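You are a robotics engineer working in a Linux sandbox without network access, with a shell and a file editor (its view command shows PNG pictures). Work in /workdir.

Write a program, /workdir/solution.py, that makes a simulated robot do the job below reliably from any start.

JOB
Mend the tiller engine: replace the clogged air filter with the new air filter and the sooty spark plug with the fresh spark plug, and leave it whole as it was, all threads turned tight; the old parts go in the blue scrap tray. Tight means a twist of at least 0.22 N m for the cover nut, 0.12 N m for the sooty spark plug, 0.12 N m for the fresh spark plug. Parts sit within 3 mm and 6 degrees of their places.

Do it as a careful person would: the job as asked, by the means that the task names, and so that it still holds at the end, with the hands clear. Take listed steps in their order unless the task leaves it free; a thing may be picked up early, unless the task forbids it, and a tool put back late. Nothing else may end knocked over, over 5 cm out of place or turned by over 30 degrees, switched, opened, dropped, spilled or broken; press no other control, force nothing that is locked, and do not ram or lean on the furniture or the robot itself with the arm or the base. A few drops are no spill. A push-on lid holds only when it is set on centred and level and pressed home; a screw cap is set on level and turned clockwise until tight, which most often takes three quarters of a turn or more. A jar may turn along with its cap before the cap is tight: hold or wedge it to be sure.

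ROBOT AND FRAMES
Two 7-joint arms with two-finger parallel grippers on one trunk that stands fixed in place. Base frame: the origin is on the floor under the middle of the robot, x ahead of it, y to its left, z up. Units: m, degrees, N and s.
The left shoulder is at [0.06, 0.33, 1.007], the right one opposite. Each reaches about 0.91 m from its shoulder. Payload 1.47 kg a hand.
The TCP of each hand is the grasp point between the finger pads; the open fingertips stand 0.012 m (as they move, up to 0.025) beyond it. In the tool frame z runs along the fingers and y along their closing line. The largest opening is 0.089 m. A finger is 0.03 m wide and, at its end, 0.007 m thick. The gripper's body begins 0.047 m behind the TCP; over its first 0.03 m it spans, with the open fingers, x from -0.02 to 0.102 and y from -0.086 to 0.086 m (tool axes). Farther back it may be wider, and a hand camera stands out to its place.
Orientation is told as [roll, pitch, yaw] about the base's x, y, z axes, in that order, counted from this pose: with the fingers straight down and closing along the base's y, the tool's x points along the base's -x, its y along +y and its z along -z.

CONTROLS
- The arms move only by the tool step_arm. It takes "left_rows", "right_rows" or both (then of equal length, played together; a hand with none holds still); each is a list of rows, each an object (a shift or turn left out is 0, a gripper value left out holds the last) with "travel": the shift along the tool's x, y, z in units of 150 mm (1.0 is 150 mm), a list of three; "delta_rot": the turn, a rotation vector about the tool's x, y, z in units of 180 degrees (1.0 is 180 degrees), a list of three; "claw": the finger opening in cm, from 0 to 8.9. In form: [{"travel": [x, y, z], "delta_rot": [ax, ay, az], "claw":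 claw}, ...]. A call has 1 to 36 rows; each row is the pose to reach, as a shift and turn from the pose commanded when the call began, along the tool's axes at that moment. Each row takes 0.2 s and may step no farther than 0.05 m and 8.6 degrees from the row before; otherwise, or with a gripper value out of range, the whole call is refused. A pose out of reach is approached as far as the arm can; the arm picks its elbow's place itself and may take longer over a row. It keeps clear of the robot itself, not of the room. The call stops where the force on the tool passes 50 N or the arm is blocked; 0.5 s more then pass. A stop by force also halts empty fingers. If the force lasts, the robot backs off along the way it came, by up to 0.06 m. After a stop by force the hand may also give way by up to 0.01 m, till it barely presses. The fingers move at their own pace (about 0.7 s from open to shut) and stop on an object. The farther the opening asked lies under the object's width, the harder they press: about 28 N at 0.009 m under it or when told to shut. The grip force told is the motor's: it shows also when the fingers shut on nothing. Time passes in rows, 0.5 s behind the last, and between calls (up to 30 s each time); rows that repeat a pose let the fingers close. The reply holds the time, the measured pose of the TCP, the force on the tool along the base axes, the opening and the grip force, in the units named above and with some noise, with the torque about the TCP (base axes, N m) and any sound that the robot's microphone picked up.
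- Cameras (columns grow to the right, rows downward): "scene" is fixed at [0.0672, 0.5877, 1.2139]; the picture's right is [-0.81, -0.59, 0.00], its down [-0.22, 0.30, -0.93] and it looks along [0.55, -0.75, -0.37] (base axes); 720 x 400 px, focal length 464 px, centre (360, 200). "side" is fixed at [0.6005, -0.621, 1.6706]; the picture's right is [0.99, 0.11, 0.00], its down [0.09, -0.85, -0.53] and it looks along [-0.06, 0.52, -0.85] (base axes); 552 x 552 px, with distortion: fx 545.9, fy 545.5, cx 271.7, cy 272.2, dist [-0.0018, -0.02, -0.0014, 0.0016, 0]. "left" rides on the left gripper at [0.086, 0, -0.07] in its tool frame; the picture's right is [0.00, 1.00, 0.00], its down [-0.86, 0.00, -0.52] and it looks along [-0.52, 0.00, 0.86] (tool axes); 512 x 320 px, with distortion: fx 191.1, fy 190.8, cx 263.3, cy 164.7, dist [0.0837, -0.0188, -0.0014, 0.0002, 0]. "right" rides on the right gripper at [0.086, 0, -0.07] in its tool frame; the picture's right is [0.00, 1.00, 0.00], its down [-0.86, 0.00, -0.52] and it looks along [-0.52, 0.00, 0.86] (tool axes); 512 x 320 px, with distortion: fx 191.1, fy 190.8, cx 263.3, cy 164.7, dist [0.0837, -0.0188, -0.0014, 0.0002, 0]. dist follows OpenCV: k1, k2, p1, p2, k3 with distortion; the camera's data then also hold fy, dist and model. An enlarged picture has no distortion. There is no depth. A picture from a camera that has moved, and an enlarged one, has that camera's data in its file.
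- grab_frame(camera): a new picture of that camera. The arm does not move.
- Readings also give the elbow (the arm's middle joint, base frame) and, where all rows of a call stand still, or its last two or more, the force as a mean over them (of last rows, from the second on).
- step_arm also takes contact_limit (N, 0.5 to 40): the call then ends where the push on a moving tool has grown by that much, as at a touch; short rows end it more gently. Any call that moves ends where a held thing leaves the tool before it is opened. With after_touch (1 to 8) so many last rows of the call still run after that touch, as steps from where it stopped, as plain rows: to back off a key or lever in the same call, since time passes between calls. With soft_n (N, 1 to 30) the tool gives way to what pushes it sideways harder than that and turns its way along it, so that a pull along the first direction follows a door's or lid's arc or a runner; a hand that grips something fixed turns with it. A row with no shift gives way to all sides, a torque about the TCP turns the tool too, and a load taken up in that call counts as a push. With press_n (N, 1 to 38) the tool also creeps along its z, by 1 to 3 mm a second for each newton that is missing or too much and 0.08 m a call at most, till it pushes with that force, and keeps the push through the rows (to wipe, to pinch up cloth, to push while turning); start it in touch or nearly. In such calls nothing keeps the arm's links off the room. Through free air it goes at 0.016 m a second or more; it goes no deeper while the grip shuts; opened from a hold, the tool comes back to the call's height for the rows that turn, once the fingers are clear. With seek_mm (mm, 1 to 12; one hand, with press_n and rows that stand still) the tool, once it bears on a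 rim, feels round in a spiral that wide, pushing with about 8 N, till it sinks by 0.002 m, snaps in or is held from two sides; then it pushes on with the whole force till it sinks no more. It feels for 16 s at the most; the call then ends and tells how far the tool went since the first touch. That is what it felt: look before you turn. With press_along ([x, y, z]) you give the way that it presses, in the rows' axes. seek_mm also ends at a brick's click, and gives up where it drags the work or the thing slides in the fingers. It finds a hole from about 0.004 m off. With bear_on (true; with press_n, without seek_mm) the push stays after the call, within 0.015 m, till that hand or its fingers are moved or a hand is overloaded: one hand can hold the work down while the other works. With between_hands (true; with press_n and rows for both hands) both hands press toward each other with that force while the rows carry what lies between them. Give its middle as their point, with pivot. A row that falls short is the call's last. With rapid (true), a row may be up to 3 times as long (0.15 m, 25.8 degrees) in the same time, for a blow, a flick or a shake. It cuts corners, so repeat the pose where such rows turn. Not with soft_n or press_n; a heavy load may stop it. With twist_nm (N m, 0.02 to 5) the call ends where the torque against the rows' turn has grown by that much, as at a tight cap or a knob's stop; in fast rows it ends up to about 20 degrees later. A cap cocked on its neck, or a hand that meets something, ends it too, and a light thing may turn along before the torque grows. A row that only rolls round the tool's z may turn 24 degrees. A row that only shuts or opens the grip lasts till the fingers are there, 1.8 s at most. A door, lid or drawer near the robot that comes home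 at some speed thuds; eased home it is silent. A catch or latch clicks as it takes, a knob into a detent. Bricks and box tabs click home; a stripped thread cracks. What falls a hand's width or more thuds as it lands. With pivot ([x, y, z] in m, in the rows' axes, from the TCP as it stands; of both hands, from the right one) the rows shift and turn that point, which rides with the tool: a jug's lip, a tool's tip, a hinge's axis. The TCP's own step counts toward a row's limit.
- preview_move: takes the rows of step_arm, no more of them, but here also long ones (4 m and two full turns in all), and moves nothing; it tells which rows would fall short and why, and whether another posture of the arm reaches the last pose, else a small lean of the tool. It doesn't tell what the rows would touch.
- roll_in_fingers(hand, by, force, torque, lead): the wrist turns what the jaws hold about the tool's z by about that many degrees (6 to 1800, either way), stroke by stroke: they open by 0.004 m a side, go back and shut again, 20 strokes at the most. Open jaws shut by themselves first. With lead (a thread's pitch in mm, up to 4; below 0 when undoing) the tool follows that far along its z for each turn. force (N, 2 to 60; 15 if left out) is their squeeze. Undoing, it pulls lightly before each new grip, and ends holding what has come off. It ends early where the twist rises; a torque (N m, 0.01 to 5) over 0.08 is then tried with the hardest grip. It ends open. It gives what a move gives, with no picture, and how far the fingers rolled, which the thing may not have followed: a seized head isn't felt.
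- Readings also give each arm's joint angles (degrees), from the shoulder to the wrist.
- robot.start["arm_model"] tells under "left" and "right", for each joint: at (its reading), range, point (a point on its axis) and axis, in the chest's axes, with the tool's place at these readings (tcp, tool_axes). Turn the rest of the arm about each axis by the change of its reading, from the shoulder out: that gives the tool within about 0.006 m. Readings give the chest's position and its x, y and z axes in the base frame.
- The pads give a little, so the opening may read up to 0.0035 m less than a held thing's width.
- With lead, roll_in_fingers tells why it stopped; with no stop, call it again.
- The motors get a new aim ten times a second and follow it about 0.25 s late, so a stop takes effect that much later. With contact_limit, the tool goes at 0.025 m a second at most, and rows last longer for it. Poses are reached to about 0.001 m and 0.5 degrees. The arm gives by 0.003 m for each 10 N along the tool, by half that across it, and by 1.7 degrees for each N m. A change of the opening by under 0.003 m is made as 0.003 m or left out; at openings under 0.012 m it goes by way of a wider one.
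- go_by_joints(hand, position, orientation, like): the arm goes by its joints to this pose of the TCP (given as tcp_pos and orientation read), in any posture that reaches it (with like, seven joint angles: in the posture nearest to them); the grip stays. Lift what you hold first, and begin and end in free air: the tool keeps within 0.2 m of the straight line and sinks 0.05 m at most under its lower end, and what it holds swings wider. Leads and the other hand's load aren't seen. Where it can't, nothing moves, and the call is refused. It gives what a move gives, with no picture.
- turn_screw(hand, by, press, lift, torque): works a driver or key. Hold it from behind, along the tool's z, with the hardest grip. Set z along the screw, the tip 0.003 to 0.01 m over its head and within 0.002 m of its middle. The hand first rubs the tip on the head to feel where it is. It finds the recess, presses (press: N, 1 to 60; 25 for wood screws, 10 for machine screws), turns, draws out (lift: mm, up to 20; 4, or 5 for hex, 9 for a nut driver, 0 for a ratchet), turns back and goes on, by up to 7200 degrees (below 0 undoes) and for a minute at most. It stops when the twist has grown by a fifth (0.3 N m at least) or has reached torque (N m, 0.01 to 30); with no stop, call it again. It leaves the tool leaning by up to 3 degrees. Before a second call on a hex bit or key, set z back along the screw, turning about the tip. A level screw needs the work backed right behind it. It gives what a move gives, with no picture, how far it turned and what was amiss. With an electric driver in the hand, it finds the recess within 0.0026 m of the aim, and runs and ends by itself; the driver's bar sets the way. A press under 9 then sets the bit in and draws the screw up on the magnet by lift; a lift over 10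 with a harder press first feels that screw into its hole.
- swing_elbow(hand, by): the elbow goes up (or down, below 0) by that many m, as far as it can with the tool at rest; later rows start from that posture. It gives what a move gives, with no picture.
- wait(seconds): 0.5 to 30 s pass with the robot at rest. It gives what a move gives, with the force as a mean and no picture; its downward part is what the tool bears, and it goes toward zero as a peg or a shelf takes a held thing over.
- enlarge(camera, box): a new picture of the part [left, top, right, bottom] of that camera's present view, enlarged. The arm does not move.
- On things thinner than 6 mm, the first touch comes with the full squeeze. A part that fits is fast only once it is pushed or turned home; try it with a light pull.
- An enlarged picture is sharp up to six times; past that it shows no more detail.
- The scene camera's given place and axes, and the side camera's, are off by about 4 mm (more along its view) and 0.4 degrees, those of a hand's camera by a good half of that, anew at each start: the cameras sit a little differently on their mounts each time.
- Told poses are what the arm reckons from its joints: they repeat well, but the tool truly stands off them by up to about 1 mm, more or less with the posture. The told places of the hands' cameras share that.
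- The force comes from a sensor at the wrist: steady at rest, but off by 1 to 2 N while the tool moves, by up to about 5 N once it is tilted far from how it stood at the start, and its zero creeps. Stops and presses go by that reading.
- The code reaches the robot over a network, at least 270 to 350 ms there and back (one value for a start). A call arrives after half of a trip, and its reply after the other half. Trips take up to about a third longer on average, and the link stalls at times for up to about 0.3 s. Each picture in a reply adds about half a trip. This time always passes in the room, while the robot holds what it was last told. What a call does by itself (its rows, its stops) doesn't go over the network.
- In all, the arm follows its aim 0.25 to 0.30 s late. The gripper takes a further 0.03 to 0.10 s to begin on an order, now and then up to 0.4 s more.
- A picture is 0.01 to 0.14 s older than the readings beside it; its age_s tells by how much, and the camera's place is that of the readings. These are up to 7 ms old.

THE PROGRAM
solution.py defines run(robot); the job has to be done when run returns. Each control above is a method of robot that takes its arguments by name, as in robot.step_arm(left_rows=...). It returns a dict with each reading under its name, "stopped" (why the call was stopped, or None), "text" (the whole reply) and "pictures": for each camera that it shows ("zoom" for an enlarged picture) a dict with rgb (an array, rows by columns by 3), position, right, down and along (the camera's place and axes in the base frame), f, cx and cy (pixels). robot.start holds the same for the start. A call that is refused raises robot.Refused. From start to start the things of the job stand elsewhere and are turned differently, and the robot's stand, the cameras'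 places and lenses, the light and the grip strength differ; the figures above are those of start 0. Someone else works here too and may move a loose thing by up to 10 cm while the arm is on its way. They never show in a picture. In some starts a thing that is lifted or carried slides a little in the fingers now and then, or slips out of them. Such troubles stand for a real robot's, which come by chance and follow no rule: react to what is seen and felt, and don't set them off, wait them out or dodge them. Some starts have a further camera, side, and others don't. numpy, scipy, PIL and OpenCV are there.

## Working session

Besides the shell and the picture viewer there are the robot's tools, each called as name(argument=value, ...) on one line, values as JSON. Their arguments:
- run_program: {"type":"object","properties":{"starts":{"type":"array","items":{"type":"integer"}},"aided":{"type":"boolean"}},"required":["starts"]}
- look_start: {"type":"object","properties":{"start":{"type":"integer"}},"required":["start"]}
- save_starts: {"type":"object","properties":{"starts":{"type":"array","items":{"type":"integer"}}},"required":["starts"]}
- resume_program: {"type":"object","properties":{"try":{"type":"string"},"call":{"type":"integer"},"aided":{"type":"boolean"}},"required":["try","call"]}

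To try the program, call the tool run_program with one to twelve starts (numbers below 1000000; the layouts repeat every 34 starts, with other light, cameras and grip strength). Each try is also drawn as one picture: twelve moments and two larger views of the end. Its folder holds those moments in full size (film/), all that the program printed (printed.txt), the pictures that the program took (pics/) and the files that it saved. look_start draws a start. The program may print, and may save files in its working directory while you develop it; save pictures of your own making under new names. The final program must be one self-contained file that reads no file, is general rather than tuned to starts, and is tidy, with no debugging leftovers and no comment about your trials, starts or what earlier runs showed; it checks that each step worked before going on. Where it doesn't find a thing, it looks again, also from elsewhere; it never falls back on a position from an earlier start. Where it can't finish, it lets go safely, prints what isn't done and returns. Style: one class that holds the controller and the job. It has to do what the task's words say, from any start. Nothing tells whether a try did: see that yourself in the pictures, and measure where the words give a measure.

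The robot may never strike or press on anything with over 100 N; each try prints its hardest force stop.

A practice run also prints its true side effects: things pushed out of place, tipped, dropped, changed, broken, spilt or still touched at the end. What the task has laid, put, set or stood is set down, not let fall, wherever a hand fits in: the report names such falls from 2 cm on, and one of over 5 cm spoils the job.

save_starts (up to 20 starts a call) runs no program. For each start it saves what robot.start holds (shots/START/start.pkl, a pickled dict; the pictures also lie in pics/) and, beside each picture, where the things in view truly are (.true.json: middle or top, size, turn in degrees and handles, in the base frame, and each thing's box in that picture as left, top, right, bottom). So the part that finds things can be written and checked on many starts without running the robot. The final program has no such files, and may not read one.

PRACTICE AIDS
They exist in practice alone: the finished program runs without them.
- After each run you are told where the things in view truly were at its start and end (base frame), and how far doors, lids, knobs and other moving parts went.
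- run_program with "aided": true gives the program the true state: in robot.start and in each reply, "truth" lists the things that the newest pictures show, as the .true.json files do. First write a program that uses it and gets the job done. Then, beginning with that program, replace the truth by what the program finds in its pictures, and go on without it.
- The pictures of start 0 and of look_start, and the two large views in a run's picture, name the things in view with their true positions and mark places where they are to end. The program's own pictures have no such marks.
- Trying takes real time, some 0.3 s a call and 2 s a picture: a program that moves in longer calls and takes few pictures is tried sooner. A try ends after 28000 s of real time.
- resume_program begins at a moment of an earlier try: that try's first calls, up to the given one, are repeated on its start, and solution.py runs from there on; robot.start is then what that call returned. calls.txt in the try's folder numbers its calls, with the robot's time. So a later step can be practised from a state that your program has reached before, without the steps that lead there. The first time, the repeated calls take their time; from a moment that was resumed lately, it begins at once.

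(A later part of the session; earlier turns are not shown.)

```bash
cd /workdir; sed -n 1,420p dev/core.py
```

```text
"""Mend the tiller engine: fit the new air filter and the fresh spark plug, scrap the old ones.

Lengths are in mm, angles in degrees, poses are 4 x 4 matrices in the base frame.
The hand's frame sits between the fingertips: z up to the wrist, x toward the camera,
y along the closing line. A part's frame sits in the middle of its foot, z along its axis.
"""
import itertools

import cv2
import numpy as np
from numpy.linalg import inv, norm
from scipy.spatial.transform import Rotation

NUT, COVER, OLD_FILTER, NEW_FILTER = 'cover nut', 'cover', 'clogged filter', 'new filter'
OLD_PLUG, NEW_PLUG = 'sooty plug', 'fresh plug'
ENGINE, BLOCK, TRAY, LEAFLET = 'engine', 'block', 'tray', 'leaflet'

# A shape is a list of solids: (kind, colour, low corner, high corner).
# The kind is 'box', 'hex' or the axis of the cylinder that fills those corners.
SHAPES = {
    ENGINE: [('box', 'plate', (-61, -40, 0), (61, 190, 4.5)),
             ('box', 'black', (-38, 75, 4), (38, 165, 75)),
             ('box', 'black', (-36.5, 83.5, 75), (36.5, 156.5, 123)),
             ('box', 'grey', (-36.5, 83.5, 123), (36.5, 156.5, 129)),
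             ('x', 'red', (-64, 68, 1), (-38, 172, 105)),
             ('x', 'red', (-85, 80, 13), (-64, 160, 93)),
             ('box', None, (-85, 52, 68), (-68, 80, 102)),
             ('box', 'cream', (42, 75, 60), (80, 165, 125)),
             ('z', 'black', (48, 131, 125), (76, 159, 138)),
             ('box', 'brown', (-27, 160, 65), (27, 190, 122)),
             ('box', None, (-15, -15, 35), (15, 84, 92)),
             ('box', None, (-9, -3, 4), (9, 3, 70)),
             ('z', 'black', (-42, -42, 85), (42, 42, 97)),
             ('z', None, (-3.5, -3.5, 97), (3.5, 3.5, 166))],
    NUT: [('z', 'brass', (-8.7, -8.7, 0), (8.7, 8.7, 9)),
          ('z', 'brass', (-8.7, -8.7, 9), (8.7, 8.7, 9.5)),
          ('z', None, (-4.3, -4.3, 9.5), (4.3, 4.3, 9.6)),
          ('box', 'brass', (-14, -2, 9.5), (-8, 2, 12.5)), ('box', 'brass', (-19, -2, 12.5), (-12, 2, 20)),
          ('box', 'brass', (8, -2, 9.5), (14, 2, 12.5)), ('box', 'brass', (12, -2, 12.5), (19, 2, 20))],
    COVER: [('z', 'black', (-35, -35, -0.1), (35, 35, 0)),
            ('z', 'black', (-36, -36, 0), (36, 36, 51)),
            ('z', 'black', (-32.5, -32.5, 54.9), (32.5, 32.5, 55)),
            ('z', 'black', (-21.3, -21.3, 55), (21.3, 21.3, 66.9)),
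            ('z', 'black', (-21.3, -21.3, 66.9), (21.3, 21.3, 67)),
            ('z', None, (-4.5, -4.5, 67), (4.5, 4.5, 67.1))],
    **{name: [('z', paper, (-14, -14, -0.1), (14, 14, 0)),
              ('z', rubber, (-28, -28, 0), (28, 28, 4)),
              ('z', paper, (-27, -27, 4), (27, 27, 44)),
              ('z', rubber, (-28, -28, 44), (28, 28, 48)),
              ('z', None, (-4.5, -4.5, 48), (4.5, 4.5, 48.1))]
       for name, paper, rubber in ((OLD_FILTER, 'dirt', 'brown'), (NEW_FILTER, 'yellow', 'orange'))},
    OLD_PLUG: [('z', 'black', (-7, -7, 0), (7, 7, 13)),
               ('hex', 'brown', (-12, -12, 13), (12, 12, 24)),
               ('z', 'black', (-6.5, -6.5, 24), (6.5, 6.5, 55)),
               ('z', None, (-2.7, -2.7, 55), (2.7, 2.7, 64.5))],
    NEW_PLUG: [('z', None, (-6.6, -6.6, 0), (6.6, 6.6, 10)),
               ('z', None, (-7.5, -7.5, 10), (7.5, 7.5, 13)),
               ('hex', None, (-12, -12, 13), (12, 12, 24)),
               ('z', 'white', (-6.5, -6.5, 24), (6.5, 6.5, 43.5)),
               ('z', 'white', (-6, -6, 43.5), (6, 6, 55)),
               ('z', None, (-2.7, -2.7, 55), (2.7, 2.7, 64.5))],
    BLOCK: [('box', 'wood', (-25, -25, 0), (25, 25, 23)),
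            ('box', 'wood', (-25, -25, 23), (25, 25, 24)),
            ('z', 'black', (-7.5, -7.5, 24), (7.5, 7.5, 24.1))],
    TRAY: [('box', 'blue', (-75, -95, 0), (75, 95, 3)),
           ('box', 'blue', (-75, -95, 3), (-71, 95, 29)), ('box', 'blue', (71, -95, 3), (75, 95, 29)),
           ('box', 'blue', (-71, -95, 3), (71, -91, 29)), ('box', 'blue', (-71, 91, 3), (71, 95, 29))],
    LEAFLET: [('box', 'paper', (0, -210, 0), (3, 210, 297))],
}
ROUND, PLUGS, SCRAP = (COVER, OLD_FILTER, NEW_FILTER), (OLD_PLUG, NEW_PLUG), (OLD_FILTER, OLD_PLUG)
# The tilts at which a part can come to rest on the bench.
RESTS = {NUT: (0, 90, 122), COVER: (0, 90, 133, 180), OLD_FILTER: (0, 90, 180), NEW_FILTER: (0, 90, 180),
         OLD_PLUG: (98,), NEW_PLUG: (98,)}
# The turns in which a standing thing is tried against a picture.
TURNS = {ENGINE: range(-30, 31, 15), LEAFLET: range(-32, 33, 8), NUT: range(0, 180, 15), TRAY: range(0, 180, 15),
         BLOCK: range(0, 90, 15), OLD_PLUG: range(0, 60, 15), NEW_PLUG: range(0, 60, 15), **dict.fromkeys(ROUND, [0])}
# The hand without its fingers: boxes, and the spacing of the points that stand for them.
HAND = [((-26, -50, 72), (26, 50, 110), 10), ((-38, -50, 110), (38, 50, 190), 14),
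        ((-57, -17, 105), (-34, 17, 153), 12), ((76, -21, 92), (110, 21, 131), 10),
        ((36, -20, 118), (90, 20, 155), 14), ((-48, -48, 190), (48, 48, 320), 24)]
# A colour is a set of ranges of log ratios: light, red (to green) and blue (to green) against the
# grey bench, and lighter against the surroundings.
COLOURS = {'black': dict(light=(-9, -0.4), red=(-0.08, 0.14), blue=(-0.14, 0.1)),
           'grey': dict(light=(-0.7, 0.1), red=(-0.06, 0.06), blue=(-0.1, 0.06)),
           'plate': dict(light=(-9, -0.2), red=(-0.3, -0.04), blue=(0.0, 0.2)),
           'red': dict(red=(0.35, 9), blue=(-0.3, 0.1)),
           'orange': dict(light=(-1.7, 9), red=(0.42, 9), blue=(-9, -0.35)),
           'yellow': dict(red=(0.03, 0.5), blue=(-9, -0.45)),
           'dirt': dict(light=(-9, -0.5), red=(-0.02, 0.5), blue=(-0.6, 0.04)),
           'brown': dict(light=(-9, -0.3), red=(0.13, 0.5), blue=(-0.35, -0.02)),
           'brass': dict(red=(-0.1, 0.42), blue=(-9, -0.2)),
           'wood': dict(light=(-0.8, 9), red=(0.08, 0.32), blue=(-0.5, -0.17)),
           'blue': dict(red=(-9, 0), blue=(0.12, 9)),
           'cream': dict(light=(-0.3, 9), red=(-0.03, 0.1), blue=(-0.25, -0.04)),
           'paper': dict(red=(-0.03, 9), blue=(-9, -0.04)),
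           'white': dict(lighter=(0.1, 9), red=(-0.08, 0.1), blue=(-0.13, 0.08))}
SOFTNESS = dict(light=0.15, red=0.04, blue=0.04, lighter=0.12)
# How a standing part is held: fingertips above its foot, its width, the opening to come in with,
# and the turn after which it looks the same to the fingers.
HOLDS = {NUT: (1.5, 18, 32, 180), COVER: (57, 43, 60, 15), OLD_FILTER: (23, 56, 72, 15),
         NEW_FILTER: (23, 56, 72, 15), OLD_PLUG: (13, 21, 34, 60), NEW_PLUG: (13, 21, 34, 60)}
# How a part that has fallen over is held: at which heights along its axis, and the opening to come in with.
FALLEN_HOLDS = {NUT: ((16,), 52), COVER: ((32, 24), 88), OLD_FILTER: ((24,), 72), NEW_FILTER: ((28, 20), 72)}
# Where a part sits in the engine's frame, and how far it has to rise to come clear.
SEATS = {NUT: ((0, 0, 159), 7), COVER: ((0, 0, 92), 74), OLD_FILTER: ((0, 0, 92), 74),
         NEW_FILTER: ((0, 0, 92), 74), OLD_PLUG: ((0, 120, 123), 9), NEW_PLUG: ((0, 120, 123), 9)}
TIGHT = {NUT: 0.36, NEW_PLUG: 0.22}     # N m, well above what the job asks for
PITCH = 1.25                            # of both threads
STROKES = 18                            # more than either thread needs
BLOCK_FLOOR = 15                        # the foot of a plug that stands in the block
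PLUG_LENGTH, PLUG_WAIST = 64.5, 43      # the waist is where a lying plug is taken
PLUG_SAG = 1.4                          # the pads' edges grip it this much farther out
TIPS = 25                               # the fingertips lie this far beyond the TCP
WRIST_TURN = 150                        # the wrist's free turn to either side
SPARE = 13                              # headroom for a part that has slid down in the fingers
HOPS = sorted(((2 * i + j, 1.73 * j) for i in range(-3, 4) for j in range(-3, 4) if abs(i + j) < 4),
              key=lambda hop: np.hypot(*hop))   # where to feel for a hole
HOVER = 55                              # the hand looks at a part from this far off
WORKPLACE = (-30, -110, 0)               # the open bench next to the air cleaner, in the engine's frame
BENCH_FRONT = 185                       # the bench ends this far in front of the engine
CAMERA = (86, 0, 95)                    # in the hand's frame
# Where the camera looks down from, taken from the spot of interest, and the hand's pitch there.
VIEWS = [((-20, 0, 420), -18), ((-40, -150, 400), -22), ((120, -20, 400), -22), ((-110, 110, 400), -18),
         ((0, 260, 420), -30), ((130, 170, 420), -25)]
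# The score from which a match counts as the thing where it is expected.
SURE = {ENGINE: 0.7, LEAFLET: 0.7, TRAY: 0.75, BLOCK: 0.9, NUT: 0.75, COVER: 0.9, OLD_FILTER: 0.85,
        NEW_FILTER: 0.7, OLD_PLUG: 0.85, NEW_PLUG: 0.58}
PATIENCE = 2400                         # s, after which nothing is tried again


class Mender:
    """Controller and job."""

    def __init__(self, robot):
        self.robot = robot
        self.reading = robot.start
        self.hand = 'right'
        self.claw = 89
        self.bench = 740.0
        self.places = {}
        self.held = None
        self.in_hand = None
        self.taken_as = None
        self.axes = {}
        self.mount = np.zeros(3)
        self.grey = None

    # ------------------------------------------------------------------ geometry

    @staticmethod
    def frame(position=(0, 0, 0), heading=0, pitch=0, roll=0):
        pose = np.eye(4)
        pose[:3, :3] = Rotation.from_euler('ZYX', [heading, pitch, roll], degrees=True).as_matrix()
        pose[:3, 3] = position
        return pose

    @classmethod
    def raised(cls, pose, by):
        return cls.frame((0, 0, by)) @ pose

    @classmethod
    def backed(cls, pose, by):
        return pose @ cls.frame((0, 0, by))

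    @staticmethod
    def carried(pose, points):
        return np.asarray(points, float) @ pose[:3, :3].T + pose[:3, 3]

    @staticmethod
    def wrapped(angle, period=360):
        return (angle + period / 2) % period - period / 2

    @staticmethod
    def heading(pose):
        return np.degrees(np.arctan2(-pose[0, 1], pose[1, 1]))

    @staticmethod
    def lean(pose):
        """How far a pose's axis is tilted, and which way."""
        return np.degrees([np.arccos(np.clip(pose[2, 2], -1, 1)), np.arctan2(pose[1, 2], pose[0, 2])])

    @staticmethod
    def apart(one, other):
        """Distance and angle between two poses."""
        turn = Rotation.from_matrix(one[:3, :3].T @ other[:3, :3])
        return norm(one[:3, 3] - other[:3, 3]), np.degrees(turn.magnitude())

    @staticmethod
    def surface(kind, low, high, spacing):
        """Points on the surface of a solid."""
        half = np.subtract(high, low) / 2
        ticks = [np.linspace(-h, h, int(2 * h / spacing) + 2) for h in half]
        faces = [[[side * half[i]] if i == axis else ticks[i] for i in range(3)]
                 for axis, side in itertools.product(range(3), (-1, 1))]
        points = np.vstack([np.stack(np.meshgrid(*face), -1).reshape(-1, 3) for face in faces])
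        if kind != 'box':
            across = [1, 2] if kind == 'x' else [0, 1]
            flat = points[:, across]
            points[:, across] *= (np.abs(flat).max(1) / np.maximum(norm(flat, axis=1), 1e-9))[:, None]
        return points + np.add(low, high) / 2

    @classmethod
    def cloud(cls, name, spacing=5):
        return np.vstack([cls.surface(kind, low, high, spacing) for kind, _, low, high in SHAPES[name]])

    @staticmethod
    def distance(name, points):
        """Distance of points, given in a shape's frame, from that shape."""
        nearest = np.full(len(points), np.inf)
        for kind, _, low, high in SHAPES[name]:
            half = np.subtract(high, low) / 2
            offset = np.abs(points - np.add(low, high) / 2)
            beyond = offset - half
            if kind != 'box':
                axis = 0 if kind == 'x' else 2
                radial = np.hypot(offset[:, axis - 1], offset[:, axis - 2]) - half[axis - 1]
                beyond = np.column_stack([radial, beyond[:, axis]])
            nearest = np.minimum(nearest, norm(np.maximum(beyond, 0), axis=1) + np.minimum(beyond.max(1), 0))
        return nearest

    @staticmethod
    def finger(opening):
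        """The boxes that make up a finger; it draws back as it opens."""
        pad, tip, link = opening / 2, 0.0026 * (opening - 20) ** 2, 54 + 0.36 * opening
        return [((-15.5, pad, tip), (15.5, pad + 7, tip + 45)), ((-8, pad + 7, tip + 4), (8, pad + 14, tip + 45)),
                ((-14, pad, tip + 42), (14, pad + 20, tip + 62)), ((-14, pad, tip + 60), (14, (pad + 20 + link) / 2, 90)),
                ((-14, 40, 80), (14, link, 115))]

    @classmethod
    def hand_cloud(cls, opening):
        """Points on the hand."""
        finger = np.vstack([cls.surface('box', *box, spacing)
                            for box, spacing in zip(cls.finger(opening), (5, 7, 10, 10, 10))])
        body = np.vstack([cls.surface('box', *box) for box in HAND])
        return np.vstack([finger, finger * (1, -1, 1), body])

    def gaps(self, points, skip=()):
        """The distance of points from each thing on the bench, up to 100."""
        gaps = []
        for name, place in self.places.items():
            local = self.carried(inv(place), points)
            low = np.min([solid[2] for solid in SHAPES[name]], 0) - 100
            high = np.max([solid[3] for solid in SHAPES[name]], 0) + 100
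            near = local[((local > low) & (local < high)).all(1) & (name not in skip)]
            gaps.append(self.distance(name, near).min(initial=100))
        return np.array(gaps)

    def load(self, opening):
        """Points on the hand and on what it holds."""
        points = self.hand_cloud(opening)
        if self.held:
            points = np.vstack([points, self.carried(self.in_hand, self.cloud(self.held))])
        return points

    def shoulder(self, hand=None):
        chest = 1000 * np.array(self.reading['chest position'])
        return chest + (60, 330 if (hand or self.hand) == 'left' else -330, 0)

    def stretch(self, pose, hand=None):
        """What is left of the arm's reach at a pose, and how far the wrist is turned there."""
        wrist = pose[:3, :3].T @ (pose[:3, 3] - self.shoulder(hand)) + (0, 0, 272)
        spare = 649 - np.hypot(wrist[2], norm(wrist[:2]) - 76)
        return spare, -np.degrees(np.arctan2(wrist[1], wrist[0]))

    def within_reach(self, pose, turn=WRIST_TURN):
        spare, turned = self.stretch(pose)
        return spare > 6 and abs(turned) <= turn

    def bearing(self, point):
        away = np.asarray(point)[:2] - self.shoulder()[:2]
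        return np.degrees(np.arctan2(away[1], away[0]))

    # ------------------------------------------------------------------ moving

    def pose(self):
        """The hand's measured pose."""
        roll, pitch, yaw = self.reading[self.hand + '_orientation']
        tcp = self.frame(1000 * np.array(self.reading[self.hand + '_tcp_pos']), yaw, pitch, roll)
        return tcp @ self.frame((0, 0, -TIPS), 180)

    def width(self):
        return 1000 * self.reading[self.hand + '_width']

    def twist(self):
        return self.reading[self.hand + '_moment'][2]

    def rows(self, poses):
        start = inv(self.backed(self.pose(), TIPS))
        steps = [start @ self.backed(pose, TIPS) for pose in poses]
        return {self.hand + '_rows': [
            {'travel': (step[:3, 3] * (1, -1, -1) / 150).tolist(),
             'delta_rot': (Rotation.from_matrix(step[:3, :3]).as_rotvec() * (1, -1, -1) / np.pi).tolist(),
             'claw': self.claw / 10} for step in steps]}

    def play(self, poses, **options):
        """Go through poses; tell whether the move was stopped."""
        for first in range(0, len(poses), 36):
            self.reading = self.robot.step_arm(**self.rows(poses[first:first + 36]), **options)
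            if self.held and (self.width() < 3 or 'left the tool' in (self.reading['stopped'] or '')):
                name, self.held = self.held, None
                raise InterruptedError(f'the {name} has slipped from the fingers')
            if self.reading['stopped']:
                return True
        return False

    def line(self, start, goal, step=35.0, turn=7.5, long_way=False):
        """Poses from start to goal; the heading turns the short way round or the long way."""
        swing = self.wrapped(self.heading(goal) - self.heading(start))
        rest = Rotation.from_matrix(start[:3, :3].T @ self.frame(heading=-swing)[:3, :3] @ goal[:3, :3])
        swing -= 360 * np.sign(swing) * long_way
        shift = goal[:3, 3] - start[:3, 3]
        count = int(max(norm(shift) / step, np.hypot(swing, np.degrees(rest.magnitude())) / turn)) + 1
        poses = []
        for share in np.arange(1, count + 1) / count:
            pose = self.frame(start[:3, 3] + share * shift, share * swing)
            pose[:3, :3] = pose[:3, :3] @ start[:3, :3] @ Rotation.from_rotvec(share * rest.as_rotvec()).as_matrix()
            poses.append(pose)
        return poses

    def slide(self, goal, step=35.0):
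        """A straight move through free air."""
        self.follow(self.line(self.pose(), goal, step))

    def settle(self, goal):
        """Go to a pose nearby as exactly as the arm can."""
        for _ in range(4):
            error = inv(goal) @ self.pose()
            if norm(error[:2, 3]) < 0.45 and abs(error[2, 3]) < 1 and self.apart(goal, self.pose())[1] < 0.4:
                break
            self.slide(goal)

    def feel(self, goal, step=1.2, force=3):
        """Go slowly toward a pose; tell whether something was met."""
        return self.play(self.line(self.pose(), goal, step), contact_limit=force)

    def set_claw(self, opening):
        self.claw = opening
        self.play([self.pose()])

    def land(self, goal, beyond, along=None):
        """Come down on a pose: briskly at first, then by feel; tell whether something was met."""
        along = along or self.raised
        if self.feel(along(goal, 4), 3, 4):
            goal = along(goal, self.apart(goal, self.pose())[0])
        self.settle(along(goal, 3.5))
        return self.feel(along(goal, -beyond))

    def seek(self, radius):
        """Press down lightly and feel round for the hole."""
        down = self.pose()[2, :3] * (-1, 1, 1)
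        self.play([self.pose()] * 3, press_n=8, seek_mm=radius, press_along=down.tolist())

    def drawn_in(self, pose):
        """A pose drawn toward the shoulder as far as the arm's reach asks."""
        outward = self.frame(heading=self.bearing(pose[:3, 3]))[:3, 0]
        for _ in range(4):
            pose = self.frame(outward * min(self.stretch(pose)[0] - 5, 0)) @ pose
        return pose

    def joined(self, stops, step=35.0, turn=7.5):
        """Poses along the lines from stop to stop."""
        return [pose for one, other in zip(stops, stops[1:]) if max(self.apart(one, other)) > 0.01
                for pose in self.line(one, other, step, turn)]

    def route(self, goal):
        """A clear way to a pose, as low as may be, or None."""
        start = self.pose()
        points = self.load(max(self.width(), self.claw))

        def gaps(pose):
            placed = self.carried(pose, points)
            return np.append(self.gaps(placed), placed[:, 2].min() - self.bench)

        ends = [(end, gaps(end) - 1.5) for end in (start, goal)]

        def clear(stops, growth=0.0):
            for pose in self.joined(stops, 12, 8):
                needed = np.min([gap + growth * self.apart(end, pose)[0] for end, gap in ends], 0)
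                if (gaps(pose) < np.minimum(needed, 16 if growth else 6)).any():
                    return False
            return True

        def lifted(pose, height):
            return self.drawn_in(self.raised(pose, height - pose[2, 3])) if height > pose[2, 3] else pose

        long_way = any(abs(self.stretch(pose)[1]) > 176 for pose in self.line(start, goal, 12, 5))
        heights = [0, *np.arange(max(start[2, 3], goal[2, 3]), self.bench + 400, 25)]
        for first, height in itertools.product((start, self.backed(start, HOVER)), heights):
            up, over = lifted(first, height), lifted(goal, height)
            across = [up, *map(self.drawn_in, self.line(up, over, long_way=long_way)[:-1]), over]
            if clear(across, 0.1) and clear([start, first, up]) and clear([over, goal]):
                poses = self.joined([start, first, *across, goal]) or [goal]
                sample = poses[::-(len(poses) // 36 + 1)][::-1]
                return poses if 'every row is in reach' in self.robot.preview_move(**self.rows(sample))['text'] else None
        return None

    def follow(self, poses):
        if self.play(poses):
            raise RuntimeError('the hand was stopped: ' + self.reading['stopped'])

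    def travel(self, goals):
        """Go to the first of some poses to which there is a way, and return it."""
        for goal in itertools.islice(goals, 10):
            poses = self.route(goal)
            if poses:
                self.follow(poses)
                return goal
        raise RuntimeError('no clear way for the hand')

    # ------------------------------------------------------------------ taking and putting

    def free_poses(self, options, skip=(), margin=4, turn=WRIST_TURN):
        """Of (cost, hand pose, opening) options, the cheapest first, those with room and in reach."""
        clouds = {}
        for _, pose, opening in sorted(options, key=lambda option: option[0]):
            path = [self.backed(pose, by) for by in (0, HOVER / 2, HOVER)]
            if self.within_reach(path[0], turn) and self.within_reach(path[-1], turn):
                if opening not in clouds:
                    clouds[opening] = self.hand_cloud(opening)
                points = np.vstack([self.carried(stop, clouds[opening]) for stop in path])
```

```bash
cd /workdir; sed -n 420,875p dev/core.py
```

```text
                points = np.vstack([self.carried(stop, clouds[opening]) for stop in path])
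                if points[:, 2].min() > self.bench - 1.5 and self.gaps(points, skip).min() >= margin:
                    yield pose, opening

    def leaning(self, spot, heading, pitch):
        """The hand's pose that has the lowest part of its fingertips at a spot."""
        rise = (0, 0, 3.5 * abs(np.sin(np.radians(pitch))))
        return self.frame(spot + rise, heading, pitch) @ self.frame((-12 * np.sign(pitch), 0, 0))

    def standing_grasps(self, name, place):
        """Ways to take a standing part: upright and square to it if possible, else leaning along the pads."""
        height, _, opening, period = HOLDS[name]
        now = self.heading(self.pose())
        for turn, pitch in itertools.product(range(0, 360, 15), (0, -12, 12, -24, 24, -36, 36, -46, 46)):
            heading, skew = self.heading(place) + turn, abs(self.wrapped(turn, period))
            pose = self.leaning(place[:3, 3] + (0, 0, height), heading, pitch)
            if skew <= 30:
                yield (10 * abs(pitch) + 3 * skew + 0.1 * abs(self.wrapped(heading - now))
                       + 0.15 * abs(self.stretch(pose)[1]), pose, opening)

    def waist_grasps(self, place):
        """Ways to take the lying plug from the side so that it can be stood up."""
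        _, heading = self.lean(place)
        options = []
        for station, pitch in itertools.product((PLUG_WAIST, PLUG_WAIST - 3, PLUG_WAIST + 3), (18, 10)):
            pose = self.frame(self.carried(place, (0, 0, station)), heading, pitch)
            pose[2, 3] = self.bench + 15.5 * np.sin(np.radians(pitch))
            options.append((abs(station - PLUG_WAIST) + abs(pitch - 18), pose, 24))
        return options

    def shifting_grasps(self, place):
        """Ways to take the lying plug that are good enough to move it."""
        _, heading = self.lean(place)
        for pitch in (0, -15, 15, -30, 30, -40, 40):
            lean = np.radians(pitch)
            for turn, station in itertools.product((0, 180), (43, 30, 18, 10, 52)):
                pose = self.frame(self.carried(place, (0, 0, station)), heading + turn, pitch)
                pose[2, 3] = self.bench + 15.5 * abs(np.sin(lean))
                yield abs(pitch) + abs(station - 43), pose, 24 if station > 42 else 32
            middle = np.append(self.carried(place, (0, 0, PLUG_LENGTH / 2))[:2], self.bench)
            for turn, slope, shift in itertools.product((-90, 90), (0, 10), (0,) if pitch else (0, -9, 9)):
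                sloped = self.frame(middle + (0, 0, 0.75 * slope), heading, slope)
                pose = sloped @ self.leaning(np.zeros(3), turn, pitch) @ self.frame((shift, 0, -7.5))
                yield 60 + abs(pitch) + abs(shift) - slope, pose, 74

    def attitudes(self, name, in_hand):
        """How a part can be set down by pitching the hand: its tilt at rest, the shortfall from that, and its pose."""
        lean, hand = np.degrees(np.arctan2(in_hand[0, 2], in_hand[2, 2])), self.hand_cloud(FALLEN_HOLDS[name][1] - 14)
        for rest, side, short in itertools.product(RESTS[name], (-1, 1), (0, 12, 24)):
            pitch = self.wrapped(side * (rest + short) - lean)
            if -62 < pitch < 46:
                pose = self.resting(name, self.frame(pitch=pitch) @ in_hand, np.zeros(3))
                if self.carried(pose @ inv(in_hand), hand)[:, 2].min() > -1:
                    yield rest, short, pose

    def fallen_grasps(self, name, place, righting):
        """Ways to take a part that has fallen over, across its axis: to turn it nearer upright, or just to move it."""
        tilt, way = self.lean(place)
        stations, opening = FALLEN_HOLDS[name]
        pitches = (30, 36, 45, -36, -46, -56) if righting else (0, -15, 15, -30, 30)
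        for station, pitch, turn in itertools.product(stations, pitches, (0, 180)):
            spot = self.carried(place, (0, 0, station))
            spot[2] = max(spot[2] - 19, self.bench)
            pose = self.leaning(spot, way + turn, pitch)
            rest, short, _ = min(self.attitudes(name, inv(pose) @ place), key=lambda way: way[:2], default=(180, 0, 0))
            if rest < tilt - 20 or not righting:
                for spin in range(0, 180, 30) if tilt > 170 else (0,):
                    spun = self.turned(name, place, spin) @ inv(place) @ pose
                    yield righting * (rest + short) + 0.3 * abs(pitch) + 0.1 * abs(self.stretch(spun)[1]), spun, opening

    def righting_grasps(self, name, place):
        return self.waist_grasps(place) if name in PLUGS else self.fallen_grasps(name, place, True)

    def grasps(self, name):
        """The free ways to take a part, the best first."""
        place = self.places[name]
        if place[2, 2] > 0.9:
            options = list(self.standing_grasps(name, place))
            return itertools.chain(self.free_poses(options, [name], 6), self.free_poses(options, [name], 2))
        righting = () if name in SCRAP else self.righting_grasps(name, place)
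        shifting = self.shifting_grasps(place) if name in PLUGS else self.fallen_grasps(name, place, False)
        return itertools.chain(self.free_poses(righting, [name], 3, 175), self.free_poses(shifting, [name], 2))

    def hover(self, name):
        """Bring the open hand before a part that is seen to be there; return the grasp."""
        for looks in range(7):
            for grasp, self.claw in itertools.islice(self.grasps(name), 10):
                gap, angle = self.apart(self.backed(grasp, HOVER), self.pose())
                if looks and gap < 12 and angle < 10:
                    return grasp
                poses = self.route(self.backed(grasp, HOVER))
                if poses:
                    break
            else:
                raise RuntimeError(f'no way to take the {name}')
            self.follow(poses)
            self.locate(name)
        raise RuntimeError(f'the {name} is never where it was seen')

    def close_on(self, name, least=None, most=None):
        """Shut the fingers; tell whether they hold something of the expected width."""
        opening = self.claw
        self.set_claw(0)
        if not (least or HOLDS[name][1] - 4) < self.width() < (most or HOLDS[name][1] + 5):
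            self.set_claw(opening)
            return False
        self.held, self.in_hand = name, inv(self.pose()) @ self.places.pop(name)
        return True

    def square_up(self):
        """Turn the fingers round a plug's hexagon till they lie on its flats."""
        skew = 30 - np.degrees(np.arccos(min(self.width() / 24, 1)))
        for turn in (skew, -2 * skew, skew + 30):
            if self.width() > 21.7:
                name = self.held
                self.release(HOLDS[name][2])
                self.roll(turn)
                self.places[name] = self.frame(self.places[name][:3, 3], self.heading(self.pose()))
                if not self.close_on(name):
                    raise RuntimeError(f'lost the grip on the {name}')

    def release(self, opening):
        """Open the fingers, and note where the part stays."""
        name, self.held = self.held, None
        self.places[name] = self.pose() @ self.in_hand
        self.set_claw(opening)

    def withdraw(self):
        self.slide(self.backed(self.pose(), HOVER))

    def take(self, name):
        """Grip a loose part."""
        for _ in range(4):
            grasp = self.hover(name)
            place = self.places[name]
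            self.settle(self.backed(grasp, 35))
            widths = () if place[2, 2] > 0.9 else (self.claw - 22, self.claw - 3)
            if place[2, 2] > 0.9 or name in ROUND:
                arrived = not self.feel(grasp, 4, 4)
            else:
                arrived = self.land(grasp, 6, self.backed) and (inv(grasp) @ self.pose())[2, 3] < 5
                self.slide(self.backed(self.pose(), 0.8))
            if arrived and self.close_on(name, *widths):
                self.in_hand[1, 3] = (inv(grasp) @ place)[1, 3]
                if name == NEW_PLUG and place[2, 2] > 0.9:
                    self.square_up()
                self.note_attitude()
                return
            self.log('missed', name, arrived, self.width(), (inv(grasp) @ self.pose())[:3, 3])
            self.slide(self.backed(grasp, HOVER))
        raise RuntimeError(f'the {name} could not be gripped')

    def note_attitude(self):
        """Remember how the part lay when it was gripped, apart from the hand's heading."""
        self.taken_as = self.frame(heading=-self.heading(self.pose())) @ self.pose() @ self.in_hand

    def resting(self, name, pose, spot):
        """A pose shifted so that the part rests with its middle over a spot."""
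        points = self.carried(pose, self.cloud(name))
        return self.frame(spot - np.append(points.mean(0)[:2], points[:, 2].min())) @ pose

    def placings(self, options):
        """Of (cost, pose) options for the held part, the hand's poses that have room, the cheapest first."""
        hands = [(cost, pose @ inv(self.in_hand), self.loose_opening()) for cost, pose in options]
        return (pose for pose, _ in self.free_poses(hands, margin=2))

    def loose_opening(self):
        return self.width() + 12

    def set_down(self, hands):
        """Lower the held part at the first of some hand poses to which there is a way, and let go."""
        name = self.held
        goal = self.raised(self.travel(self.raised(pose, SPARE) for pose in hands), -SPARE)
        if not self.feel(self.raised(goal, -6), 1.5):
            raise RuntimeError(f'nothing bears the {name}')
        place = self.settled(name, goal @ self.in_hand)
        self.release(self.loose_opening())
        self.places[name] = place
        self.withdraw()

    def park(self):
        """Set the held part down on a free piece of the bench, as near upright as the hand can turn it."""
        name = self.held
        attitudes = [(self.lean(self.taken_as)[0], 0, self.resting(name, self.taken_as, np.zeros(3)))]
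        if name not in PLUGS and self.taken_as[2, 2] < 0.9:
            attitudes += self.attitudes(name, self.in_hand)
        options = []
        for x, y in itertools.product(range(-130, 131, 20), range(-290, -60, 20)):
            spot = self.beside((x, y, 0))
            room = self.gaps(spot + np.outer((10, 40, 80), (0, 0, 1))).min()
            far, bearing = max(norm((spot - self.shoulder())[:2]) - 560, 0), self.bearing(spot)
            for turn in (0, -45, 45, -90, 90, -135, 135) if room > 55 else ():
                way, cost = self.frame(spot, bearing + turn), 0.1 * np.hypot(x, y) - room + 0.05 * abs(turn) + 0.4 * far
                options += [(cost + 3 * (rest + short), way @ attitude) for rest, short, attitude in attitudes]

        def handy(hand):
            place = self.settled(name, hand @ self.in_hand)
            if place[2, 2] < 0.9:
                return next(self.free_poses(self.righting_grasps(name, place), (), 18, 120), None)
            return self.stretch(self.frame(place[:3, 3] + (0, 0, 120)))[0] > 20

        self.set_down(filter(handy, self.placings(options)))

    def drag(self):
        """Pull the plug, held by its ends, along the bench into the open."""
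        start, points = self.pose(), self.load(self.width())

        def room(goal):
            gaps = [self.gaps(self.carried(pose, points)).min() for pose in self.line(start, goal, 6)]
            on_bench = (inv(self.places[ENGINE]) @ goal)[0, 3] > -135
            return on_bench and self.within_reach(goal, 175), min(*gaps, 0), np.minimum(gaps, 30).sum()

        goal = max((self.frame(55 * self.frame(heading=way)[:3, 0]) @ start for way in range(0, 360, 15)), key=room)
        self.log('drag', goal[:3, 3] - start[:3, 3], room(goal), self.width())
        self.feel(goal, 4, 6)
        self.release(self.loose_opening())
        self.withdraw()

    def tray_options(self):
        """Poses of the held part in the tray: the filter near a wall, the plug lying or nearly so."""
        name, options = self.held, []
        points, tray = self.cloud(name), self.places[TRAY]
        leans = (0,) if self.taken_as[2, 2] < 0.9 else (0, -12, -24, -32) if name in ROUND else (-47, -40, -30, -20)
        for lean, turn in itertools.product(leans, (0, -30, 30, -60, 60, -90, 90)):
            way = self.frame(heading=self.bearing(tray[:3, 3]) + turn)
            rocking = (lean / 2 if name in ROUND else 0, 0, 0)
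            attitude = way @ self.resting(name, self.frame(pitch=lean) @ self.taken_as, np.array(rocking))
            for x, y in itertools.product(range(-34, 35, 17), range(-54, 55, 18)):
                pose = self.frame(self.carried(tray, (x, y, 4))) @ attitude
                if self.gaps(self.carried(self.raised(pose, 8), points)).min() > 6:
                    across = self.frame(heading=self.bearing(tray[:3, 3]))[:3, 1] @ tray[:3, :2] @ (x, y)
                    aside = -2 * abs(across) if name in ROUND else 0.2 * np.hypot(x, y)
                    options.append((3 * abs(lean - leans[0]) + 0.1 * abs(turn) + aside, pose))
        return options

    def lay_in_tray(self):
        """Set the held part down in the tray, after a look at the tray from above it."""
        for _ in range(4):
            tray = self.places[TRAY]
            self.travel(self.raised(pose, 50) for pose in self.placings(self.tray_options()))
            self.locate(TRAY)
            if self.apart(tray, self.places[TRAY])[0] < 12:
                self.places[TRAY] = tray
                break
            if OLD_FILTER in self.places:
                self.places[OLD_FILTER] = self.places[TRAY] @ inv(tray) @ self.places[OLD_FILTER]
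        self.set_down(self.placings(self.tray_options()))

    # ------------------------------------------------------------------ the engine's parts

    def beside(self, points):
        """Points given in the engine's frame."""
        return self.carried(self.places[ENGINE], points)

    def seat(self, name):
        """Where a part belongs."""
        seat = self.places[ENGINE] @ self.frame(SEATS[name][0], 90)
        seat[:2, 3] = self.axes.get(SEATS[name][0][:2], seat[:2, 3])
        return seat

    def on_seat(self, name):
        offset = (inv(self.seat(name)) @ self.places[name])[:3, 3]
        return norm(offset[:2]) < 8 and abs(offset[2]) < 12

    def in_tray(self, name):
        middle = self.carried(inv(self.places[TRAY]) @ self.places[name], self.cloud(name).mean(0))
        return (np.abs(middle) < (68, 88, 45)).all()

    def turned_grasp(self, name, side):
        """The grasp of a threaded part that leaves the wrist the longest stroke away from one side."""
        place = self.places[name]
        height, _, _, period = HOLDS[name]
        end = self.bearing(place[:3, 3]) + side * WRIST_TURN
        heading = end - side * ((side * (end - self.heading(place)) + 3) % period - 3)
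        return self.frame(place[:3, 3] + (0, 0, height), heading)

    def wrist_turn(self):
        return self.stretch(self.pose())[1]

    def roll(self, angle, step=22, pitch=0.0, **options):
        """Turn the hand about its own axis; return the angle turned and whether it was stopped."""
        start = self.pose()
        angles = np.linspace(0, angle, int(abs(angle) / step) + 2)[1:]
        stopped = self.play([start @ self.frame((0, 0, pitch * a / 360), a) for a in angles], **options)
        return self.wrist_turn() - self.stretch(start)[1], stopped

    def regrip(self, side):
        """Let go of the threaded part, swing the wrist to one side and grip it again."""
        name = self.held
        self.release(46 if name == NUT else 34)
        self.places[name][:2, 3] = self.seat(name)[:2, 3]
        grasp = self.turned_grasp(name, side)
        self.roll(self.stretch(grasp)[1] - self.wrist_turn())
        self.settle(grasp)
        if not self.close_on(name):
            raise RuntimeError(f'lost the grip on the {name}')

    def note_level(self, height):
        """Note that the held part stands on its thread at a height above its seat."""
        place = self.frame(self.seat(self.held)[:3, 3] + (0, 0, height), self.heading(self.pose()))
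        self.in_hand = inv(self.pose()) @ place

    def comes_free(self):
        """Pull lightly at the held part: lift it clear if it comes, else go back."""
        start = self.pose()
        if not self.feel(self.raised(start, 9), 1.5, 4):
            return True
        self.play([self.raised(self.pose(), start[2, 3] - self.pose()[2, 3])])
        return False

    def grip_threaded(self, name):
        """Grip the nut or the old plug where it sits."""
        self.claw = HOLDS[name][2]
        self.inspect(name, self.stretch(self.turned_grasp(name, -1))[1] + np.array([0, 60, 120]))
        grasp = self.turned_grasp(name, -1)
        self.travel([self.backed(grasp, 35)])
        self.settle(self.backed(grasp, 35))
        if name == NUT:
            self.land(grasp, 8)
            self.log('knob', self.pose()[2, 3] - self.bench)
        elif self.feel(grasp, 4, 4):
            raise RuntimeError(f'something is in the way of the {name}')
        self.settle(grasp)
        if not self.close_on(name):
            raise RuntimeError(f'the {name} could not be gripped')
        if name != NUT:
            self.square_up()

    def unscrew(self, name):
        """Undo a threaded part and end holding it; the hand's path tells where its axis is."""
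        self.grip_threaded(name)
        grips, turned = [], 0.0
        for _ in range(STROKES):
            stroke = WRIST_TURN - self.wrist_turn()
            grips.append(self.pose())
            for _ in range(2):
                turned += self.roll(stroke / 2, pitch=PITCH)[0]
                grips.append(self.pose())
            across = np.array([grip[:2, 1] for grip in grips])
            offsets = [grip[:2, 1] @ grip[:2, 3] for grip in grips]
            self.axes[SEATS[name][0][:2]] = np.linalg.lstsq(across, offsets, rcond=None)[0]
            self.note_level(min(PITCH * turned / 360, 7))
            if turned > 720 and self.comes_free():
                self.note_attitude()
                self.log('free', name, turned, self.seat(name)[:2, 3])
                return
            self.regrip(-1)
        raise RuntimeError(f'the {name} does not come off')

    def upright_in_hand(self):
        """The hand's pose that stands the held part upright at the origin, with the hand's heading 0."""
        hand = inv(self.in_hand)
        return self.frame(heading=-self.heading(hand)) @ hand

    def over_seat(self, turns):
        """Carry the held part to above its seat; return the hand's pose that has it seated."""
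        seat, rise = self.seat(self.held)[:3, 3], SEATS[self.held][1] + SPARE
        poses = [self.frame(seat + (0, 0, rise), self.bearing(seat) + turn) @ self.upright_in_hand() for turn in turns]
        return self.raised(self.travel(pose for pose in poses if self.within_reach(pose, 160)), -rise)

    def screw_in(self):
        """Start the held part on its thread, run it down and tighten it."""
        name = self.held
        home = self.over_seat((WRIST_TURN, 120, 90, 60))
        for shift in (0, 1.5, -1.5, 3, -3):
            self.land(self.raised(home, SEATS[name][1]) @ self.frame((shift, 0, 0)), 8)
            self.log('start', name, shift, self.pose()[2, 3] - home[2, 3])
            turned = -self.roll(-WRIST_TURN - self.wrist_turn(), 12, PITCH, twist_nm=0.15)[0]
            if not self.comes_free():
                break
            self.roll(turned)
        else:
            raise RuntimeError(f'the {name} does not take on its thread')
        seated = False
        for _ in range(STROKES):
            self.note_level(max(6.4 - PITCH * turned / 360, 0))
            self.regrip(1)
            if seated and self.tighten():
                break
            angle, seated = self.roll(-WRIST_TURN - self.wrist_turn(), 12, PITCH, twist_nm=0.15)
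            turned -= angle
        else:
            raise RuntimeError(f'the {name} does not get tight')
        self.log('tight', name, turned)
        self.release(46 if name == NUT else 34)
        self.withdraw()

    def tighten(self):
        """Turn the seated part on in small steps; tell whether the twist has come up to its mark."""
        mark, idle = TIGHT[self.held], self.twist()
        angle, stopped = self.roll(-85, 2.5, PITCH, twist_nm=0.7 * mark)
        twists = [0.0]
        for _ in range(18 if stopped else 0):
            self.roll(-1.8)
            twists.append(self.twist() - idle)
            if np.mean(twists[-2:]) > mark:
                break
        self.log('tighten', angle, np.array(twists), self.width())
        return np.mean(twists[-2:]) > mark

    def slip_on(self):
        """Lower the held filter or cover over the stud onto its seat."""
        name = self.held
        home = self.over_seat((np.clip(self.wrist_turn(), -120, 120), 0, -90, 90))
        self.settle(self.raised(home, SEATS[name][1] + SPARE))
        for _ in range(3):
            self.feel(self.raised(home, -4), 2.5, 4)
            self.log('slip_on', name, self.pose()[2, 3] - home[2, 3])
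            if self.pose()[2, 3] - home[2, 3] < SPARE:
                break
            self.seek(5)
            self.log('seek', name, self.pose()[2, 3] - home[2, 3])
            home[:2, 3] = self.pose()[:2, 3]
        else:
            raise RuntimeError(f'the {name} does not go onto the stud')
        self.release(HOLDS[name][2])
        self.places[name] = self.seat(name)
        self.withdraw()

    def by_waist(self):
        """Whether the plug is held so that the hand can stand it up."""
        tip = self.in_hand[:3, 3]
        return self.in_hand[0, 2] > 0.9 and self.in_hand[2, 2] > 0 and tip[0] < -34 and self.width() < 16

    def stand_in_block(self):
        """Stand the plug, held from the side, in the block's hole."""
        block = self.places[BLOCK]
        mouth = self.carried(block, (0, 0, 24))
        options = [(abs(turn - 60), self.frame(mouth, self.bearing(mouth) + turn) @ self.upright_in_hand(), 26)
                   for turn in (*range(40, 101, 10), *range(-100, -39, 10))]
        goal, _ = next(self.free_poses(options, [BLOCK], 10, 180), (None, None))
        if goal is None:
            raise RuntimeError('no room for the hand at the block')
        level = self.frame(goal[:3, 3], self.heading(goal))
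        hanging = self.travel(self.raised(level, by) for by in (50, 100, 150))
        self.raise_elbow()
        self.travel([self.raised(goal, SPARE)])
        self.log('level', np.round(self.reading[self.hand + '_joint angles']), self.reading[self.hand + '_elbow'])
        for back, aside in HOPS:
            self.land(self.frame(level[:3, :2] @ (-back - PLUG_SAG, aside)) @ goal, 14)
            self.log('block', back, aside, goal[2, 3] - self.pose()[2, 3])
            if goal[2, 3] - self.pose()[2, 3] > 6:
                break
            self.slide(self.raised(self.pose(), 5))
        else:
            raise RuntimeError('the plug does not go into the block')
        self.release(26)
        self.places[NEW_PLUG] = self.frame(block[:3, 3] + (0, 0, BLOCK_FLOOR), self.heading(goal) + 90)
        self.withdraw()
        self.travel([hanging])
        self.raise_elbow()
        self.log('back', np.round(self.reading[self.hand + '_joint angles']), self.reading[self.hand + '_elbow'])

    def raise_elbow(self):
        if self.reading[self.hand + '_elbow'][2] < self.shoulder()[2] / 1000 + 0.2:
            self.reading = self.robot.swing_elbow(hand=self.hand, by=0.25)
```

```bash
cd /workdir; cat dev/eye.py
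```

```text
    # ------------------------------------------------------------------ seeing

    @staticmethod
    def camera(picture):
        return 1000 * np.array(picture['position'])

    @staticmethod
    def view_axes(picture):
        return np.array([picture['right'], picture['down'], picture['along']])

    def project(self, picture, points):
        """Where points show in a picture."""
        seen = (points - self.camera(picture)) @ self.view_axes(picture).T - self.mount
        flat = seen[..., :2] / np.maximum(seen[..., 2:], 0.3 * norm(seen, axis=-1, keepdims=True))
        if picture.get('dist') is not None:
            square = np.minimum((flat ** 2).sum(-1, keepdims=True), 2.5)
            flat = flat * (1 + picture['dist'][0] * square + picture['dist'][1] * square ** 2)
        return flat * (picture['f'], picture.get('fy') or picture['f']) + (picture['cx'], picture['cy'])

    @staticmethod
    def corners(kind, low, high):
        """The corners of a solid; a cylinder has many."""
        if kind == 'box':
            return np.array(list(itertools.product(*zip(low, high))), float)
        angles = np.radians(np.arange(0, 360, 60 if kind == 'hex' else 12))
        unit = np.array([(np.cos(angle), np.sin(angle), end) for angle in angles for end in (-1, 1)])
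        return (np.roll(unit, kind == 'x', 1) * np.subtract(high, low) + np.add(low, high)) / 2

    def outlines(self, picture, solids, pose, above=0):
        """The colours and outlines of those solids that reach above a height, from the farthest to the nearest."""
        bodies = [(colour, self.carried(pose, self.corners(kind, low, high))) for kind, colour, low, high in solids]
        bodies.sort(key=lambda body: -norm(body[1].mean(0) - self.camera(picture)))
        return [(colour, cv2.convexHull(np.float32(self.project(picture, points)))[:, 0])
                for colour, points in bodies if points[:, 2].max() > above]

    def in_view(self, picture, sought=None, above=0):
        """The part of a picture that is filled neither by the hand nor by other things above a height."""
        fingers = [('box', None, np.subtract(low, 2) * (1, side, 1), np.add(high, 2) * (1, side, 1))
                   for low, high in self.finger(self.width()) for side in (-1, 1)]
        things = [(SHAPES[name], place) for name, place in self.places.items() if name != sought]
        if self.held:
            things.append((SHAPES[self.held], self.pose() @ self.in_hand))
        mask = np.ones(picture['rgb'].shape[:2], np.float32)
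        for solids, pose in [(fingers, self.pose()), *things]:
            for _, outline in self.outlines(picture, solids, pose, above):
                cv2.fillConvexPoly(mask, np.int32(outline), 0)
        return cv2.erode(mask, np.ones((3, 3)))

    def balance(self, picture):
        """Take the grey of the bench from a whole picture."""
        pixels = picture['rgb'][self.in_view(picture) > 0]
        self.grey = np.median(pixels[pixels.mean(1) >= np.percentile(pixels.mean(1), 45)], 0)

    def study(self, picture, name, pose):
        """Maps of a picture: how well each pixel suits the colours of a thing, and how the edges run."""
        middle = self.middle(name, pose)
        shown = self.in_view(picture, name, middle[2])
        logs = np.float32(np.log((picture['rgb'] + 8.0) / (self.grey + 8)))
        logs = cv2.GaussianBlur(logs, (0, 0), 0.8)
        light, red, blue = logs.mean(2), logs[..., 0] - logs[..., 1], logs[..., 2] - logs[..., 1]
        bench = np.float32(shown * (np.hypot(red, blue) < 0.08) * (np.abs(light) < 0.7) + 1e-4)
        span = (int(70 * picture['f'] / norm(middle - self.camera(picture))) | 1,) * 2
        lighter = light - cv2.blur(light * bench, span) / cv2.blur(bench, span)
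        features = dict(light=light, red=red, blue=blue, lighter=lighter)
        maps = {}
        for colour in {solid[1] for solid in SHAPES[name]} - {None}:
            inside = [np.minimum(features[key] - low, high - features[key]) / SOFTNESS[key]
                      for key, (low, high) in COLOURS[colour].items()]
            maps[colour] = shown * np.clip(np.min(inside, 0), -1, 1)
        across, down = (cv2.Sobel(logs, -1, *order, scale=1 / 8) for order in ((1, 0), (0, 1)))
        edges = np.dstack([(across ** 2 - down ** 2).sum(2), 2 * (across * down).sum(2)])
        maps['edges'] = edges * (shown / ((across ** 2 + down ** 2).sum(2) + 0.002))[..., None]
        return maps

    def sketch(self, picture, name, pose):
        """Draw a thing as the picture would show it: a layer for each map, and the corner of the drawing."""
        outlines = self.outlines(picture, SHAPES[name], pose)
        points = np.clip(np.vstack([outline for _, outline in outlines]), -60, np.add(picture['rgb'].shape[1::-1], 60))
        corner = np.floor(points.min(0)) - 1
        size = np.int32(points.max(0) - corner + 2)[::-1]
        colours, labels, edges = [None, None], np.zeros(size, np.uint8), np.zeros((*size, 2), np.float32)
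        for colour, outline in outlines:
            colours += [colour] * (colour not in colours)
            fixed = np.int32(16 * (outline - corner))
            cv2.fillConvexPoly(labels, fixed, colours.index(colour, 1), shift=4)
            cv2.fillConvexPoly(edges, fixed, (0, 0), shift=4)
            run = np.roll(outline, 1, 0) - outline
            for start, end, angle in zip(fixed.tolist(), np.roll(fixed, 1, 0).tolist(), 2 * np.arctan2(run[:, 1], run[:, 0], dtype=float)):
                cv2.line(edges, start, end, (-np.cos(angle), -np.sin(angle)), shift=4)
        layers = {colour: np.float32((labels == index) / max(np.count_nonzero(labels), 1))
                  for index, colour in enumerate(colours) if colour}
        layers['edges'] = np.float32(2 * edges / max(np.count_nonzero(edges.any(2)), 1))
        return layers, corner

    def match(self, picture, maps, name, pose, radius):
        """Shift a thing over the bench, by up to a radius, to where it suits the maps best; return score and pose."""
        layers, corner = self.sketch(picture, name, pose)
        pixels = self.project(picture, self.middle(name, pose) + np.eye(3) * (1, 1, 0))
        slope = (pixels[:2] - pixels[2]).T
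        margin = np.int32(np.minimum(radius * np.abs(slope).sum(1), 150)) + 1
        size = layers['edges'].shape[1::-1] + 2 * margin
        crop = np.column_stack([np.eye(2), margin - corner])
        parts = {key: cv2.matchTemplate(cv2.warpAffine(maps[key], crop, size, flags=cv2.INTER_NEAREST), layer, cv2.TM_CCORR)
                 for key, layer in layers.items()}
        scores = cv2.GaussianBlur(sum(parts.values()), (0, 0), 1)
        _, score, _, peak = cv2.minMaxLoc(scores)
        self.parts = {k: round(float(v[peak[1], peak[0]]), 2) for k, v in parts.items()}
        return score, self.frame(np.append(np.linalg.lstsq(slope, peak - margin, rcond=None)[0], 0)) @ pose

    def middle(self, name, pose):
        corners = np.vstack([solid[2:] for solid in SHAPES[name]])
        return self.carried(pose, (corners.min(0) + corners.max(0)) / 2)

    def turned(self, name, pose, angle):
        """A pose turned about the upright through the thing's middle."""
        middle = self.middle(name, pose)
        return self.frame(middle, angle) @ self.frame(-middle) @ pose

    def recognise(self, picture, name, guesses, radius):
        """The score and pose of the best match near any of some guesses."""
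        maps = self.study(picture, name, guesses[0])

        def best(poses, within):
            return max((self.match(picture, maps, name, pose, within) for pose in poses), key=lambda found: found[0])

        score, pose = best(guesses, radius)
        for step in (6, 3, 1.5, 0.7):
            angles = (0,) if name in ROUND and abs(pose[2, 2]) > 0.9 else (0, -step, step)
            score, pose = best([self.turned(name, pose, angle) for angle in angles], 2 * step + 2)
        return score, pose

    def headings(self, name, pose):
        """A standing pose turned in all the ways that look different, a lying one through a quarter turn."""
        angles = TURNS[name] if abs(pose[2, 2]) > 0.8 else (-30, 0, 30) if name in ROUND else range(-45, 45, 15)
        return [self.turned(name, pose, angle) for angle in angles]

    def resting_pose(self, name, spot, tilt, heading):
        """How a thing rests on the bench at some tilt, with its middle over a spot."""
        pose = self.frame(heading=heading, pitch=27 * (name == LEAFLET), roll=tilt)
        foot = min(self.carried(pose, self.corners(kind, low, high))[:, 2].min() for kind, _, low, high in SHAPES[name])
        return self.frame(np.append((spot - self.middle(name, pose))[:2], self.bench - foot)) @ pose

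    def rests(self, name, spot):
        """The ways in which a thing can stand or lie at a spot, the lying ones for each quarter turn."""
        return [self.resting_pose(name, spot, tilt, heading)
                for tilt in RESTS.get(name, [0]) for heading in range(0, 360, 90 if tilt % 180 else 360)]

    def settled(self, name, pose):
        """How a part comes to rest when it is let go in a pose."""
        tilt, way = self.lean(pose)
        rest = min(RESTS[name], key=lambda rest: abs(rest - tilt))
        return self.resting_pose(name, self.middle(name, pose), rest, way + 90 if rest else self.heading(pose))

    def candidates(self, picture, name, spots, spacing):
        """The scores and poses of the likeliest matches of a thing near some spots of the bench."""
        pixels = self.project(picture, spots)
        shown = ((pixels > 0) & (pixels < picture['rgb'].shape[1::-1])).all(1)
        poses = [pose for spot in spots[shown] for pose in self.rests(name, spot)]
        maps = poses and self.study(picture, name, poses[len(poses) // 2])
        found = [self.match(picture, maps, name, turned, 0.6 * spacing)
                 for pose in poses for turned in self.headings(name, pose)]
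        distinct = []
        for score, pose in sorted(found, key=lambda match: -match[0]):
            if len(distinct) < 4 and all(norm(self.middle(name, pose) - self.middle(name, other)) > 25
                                         for _, other in distinct):
                distinct.append((score, pose))
        return distinct
```

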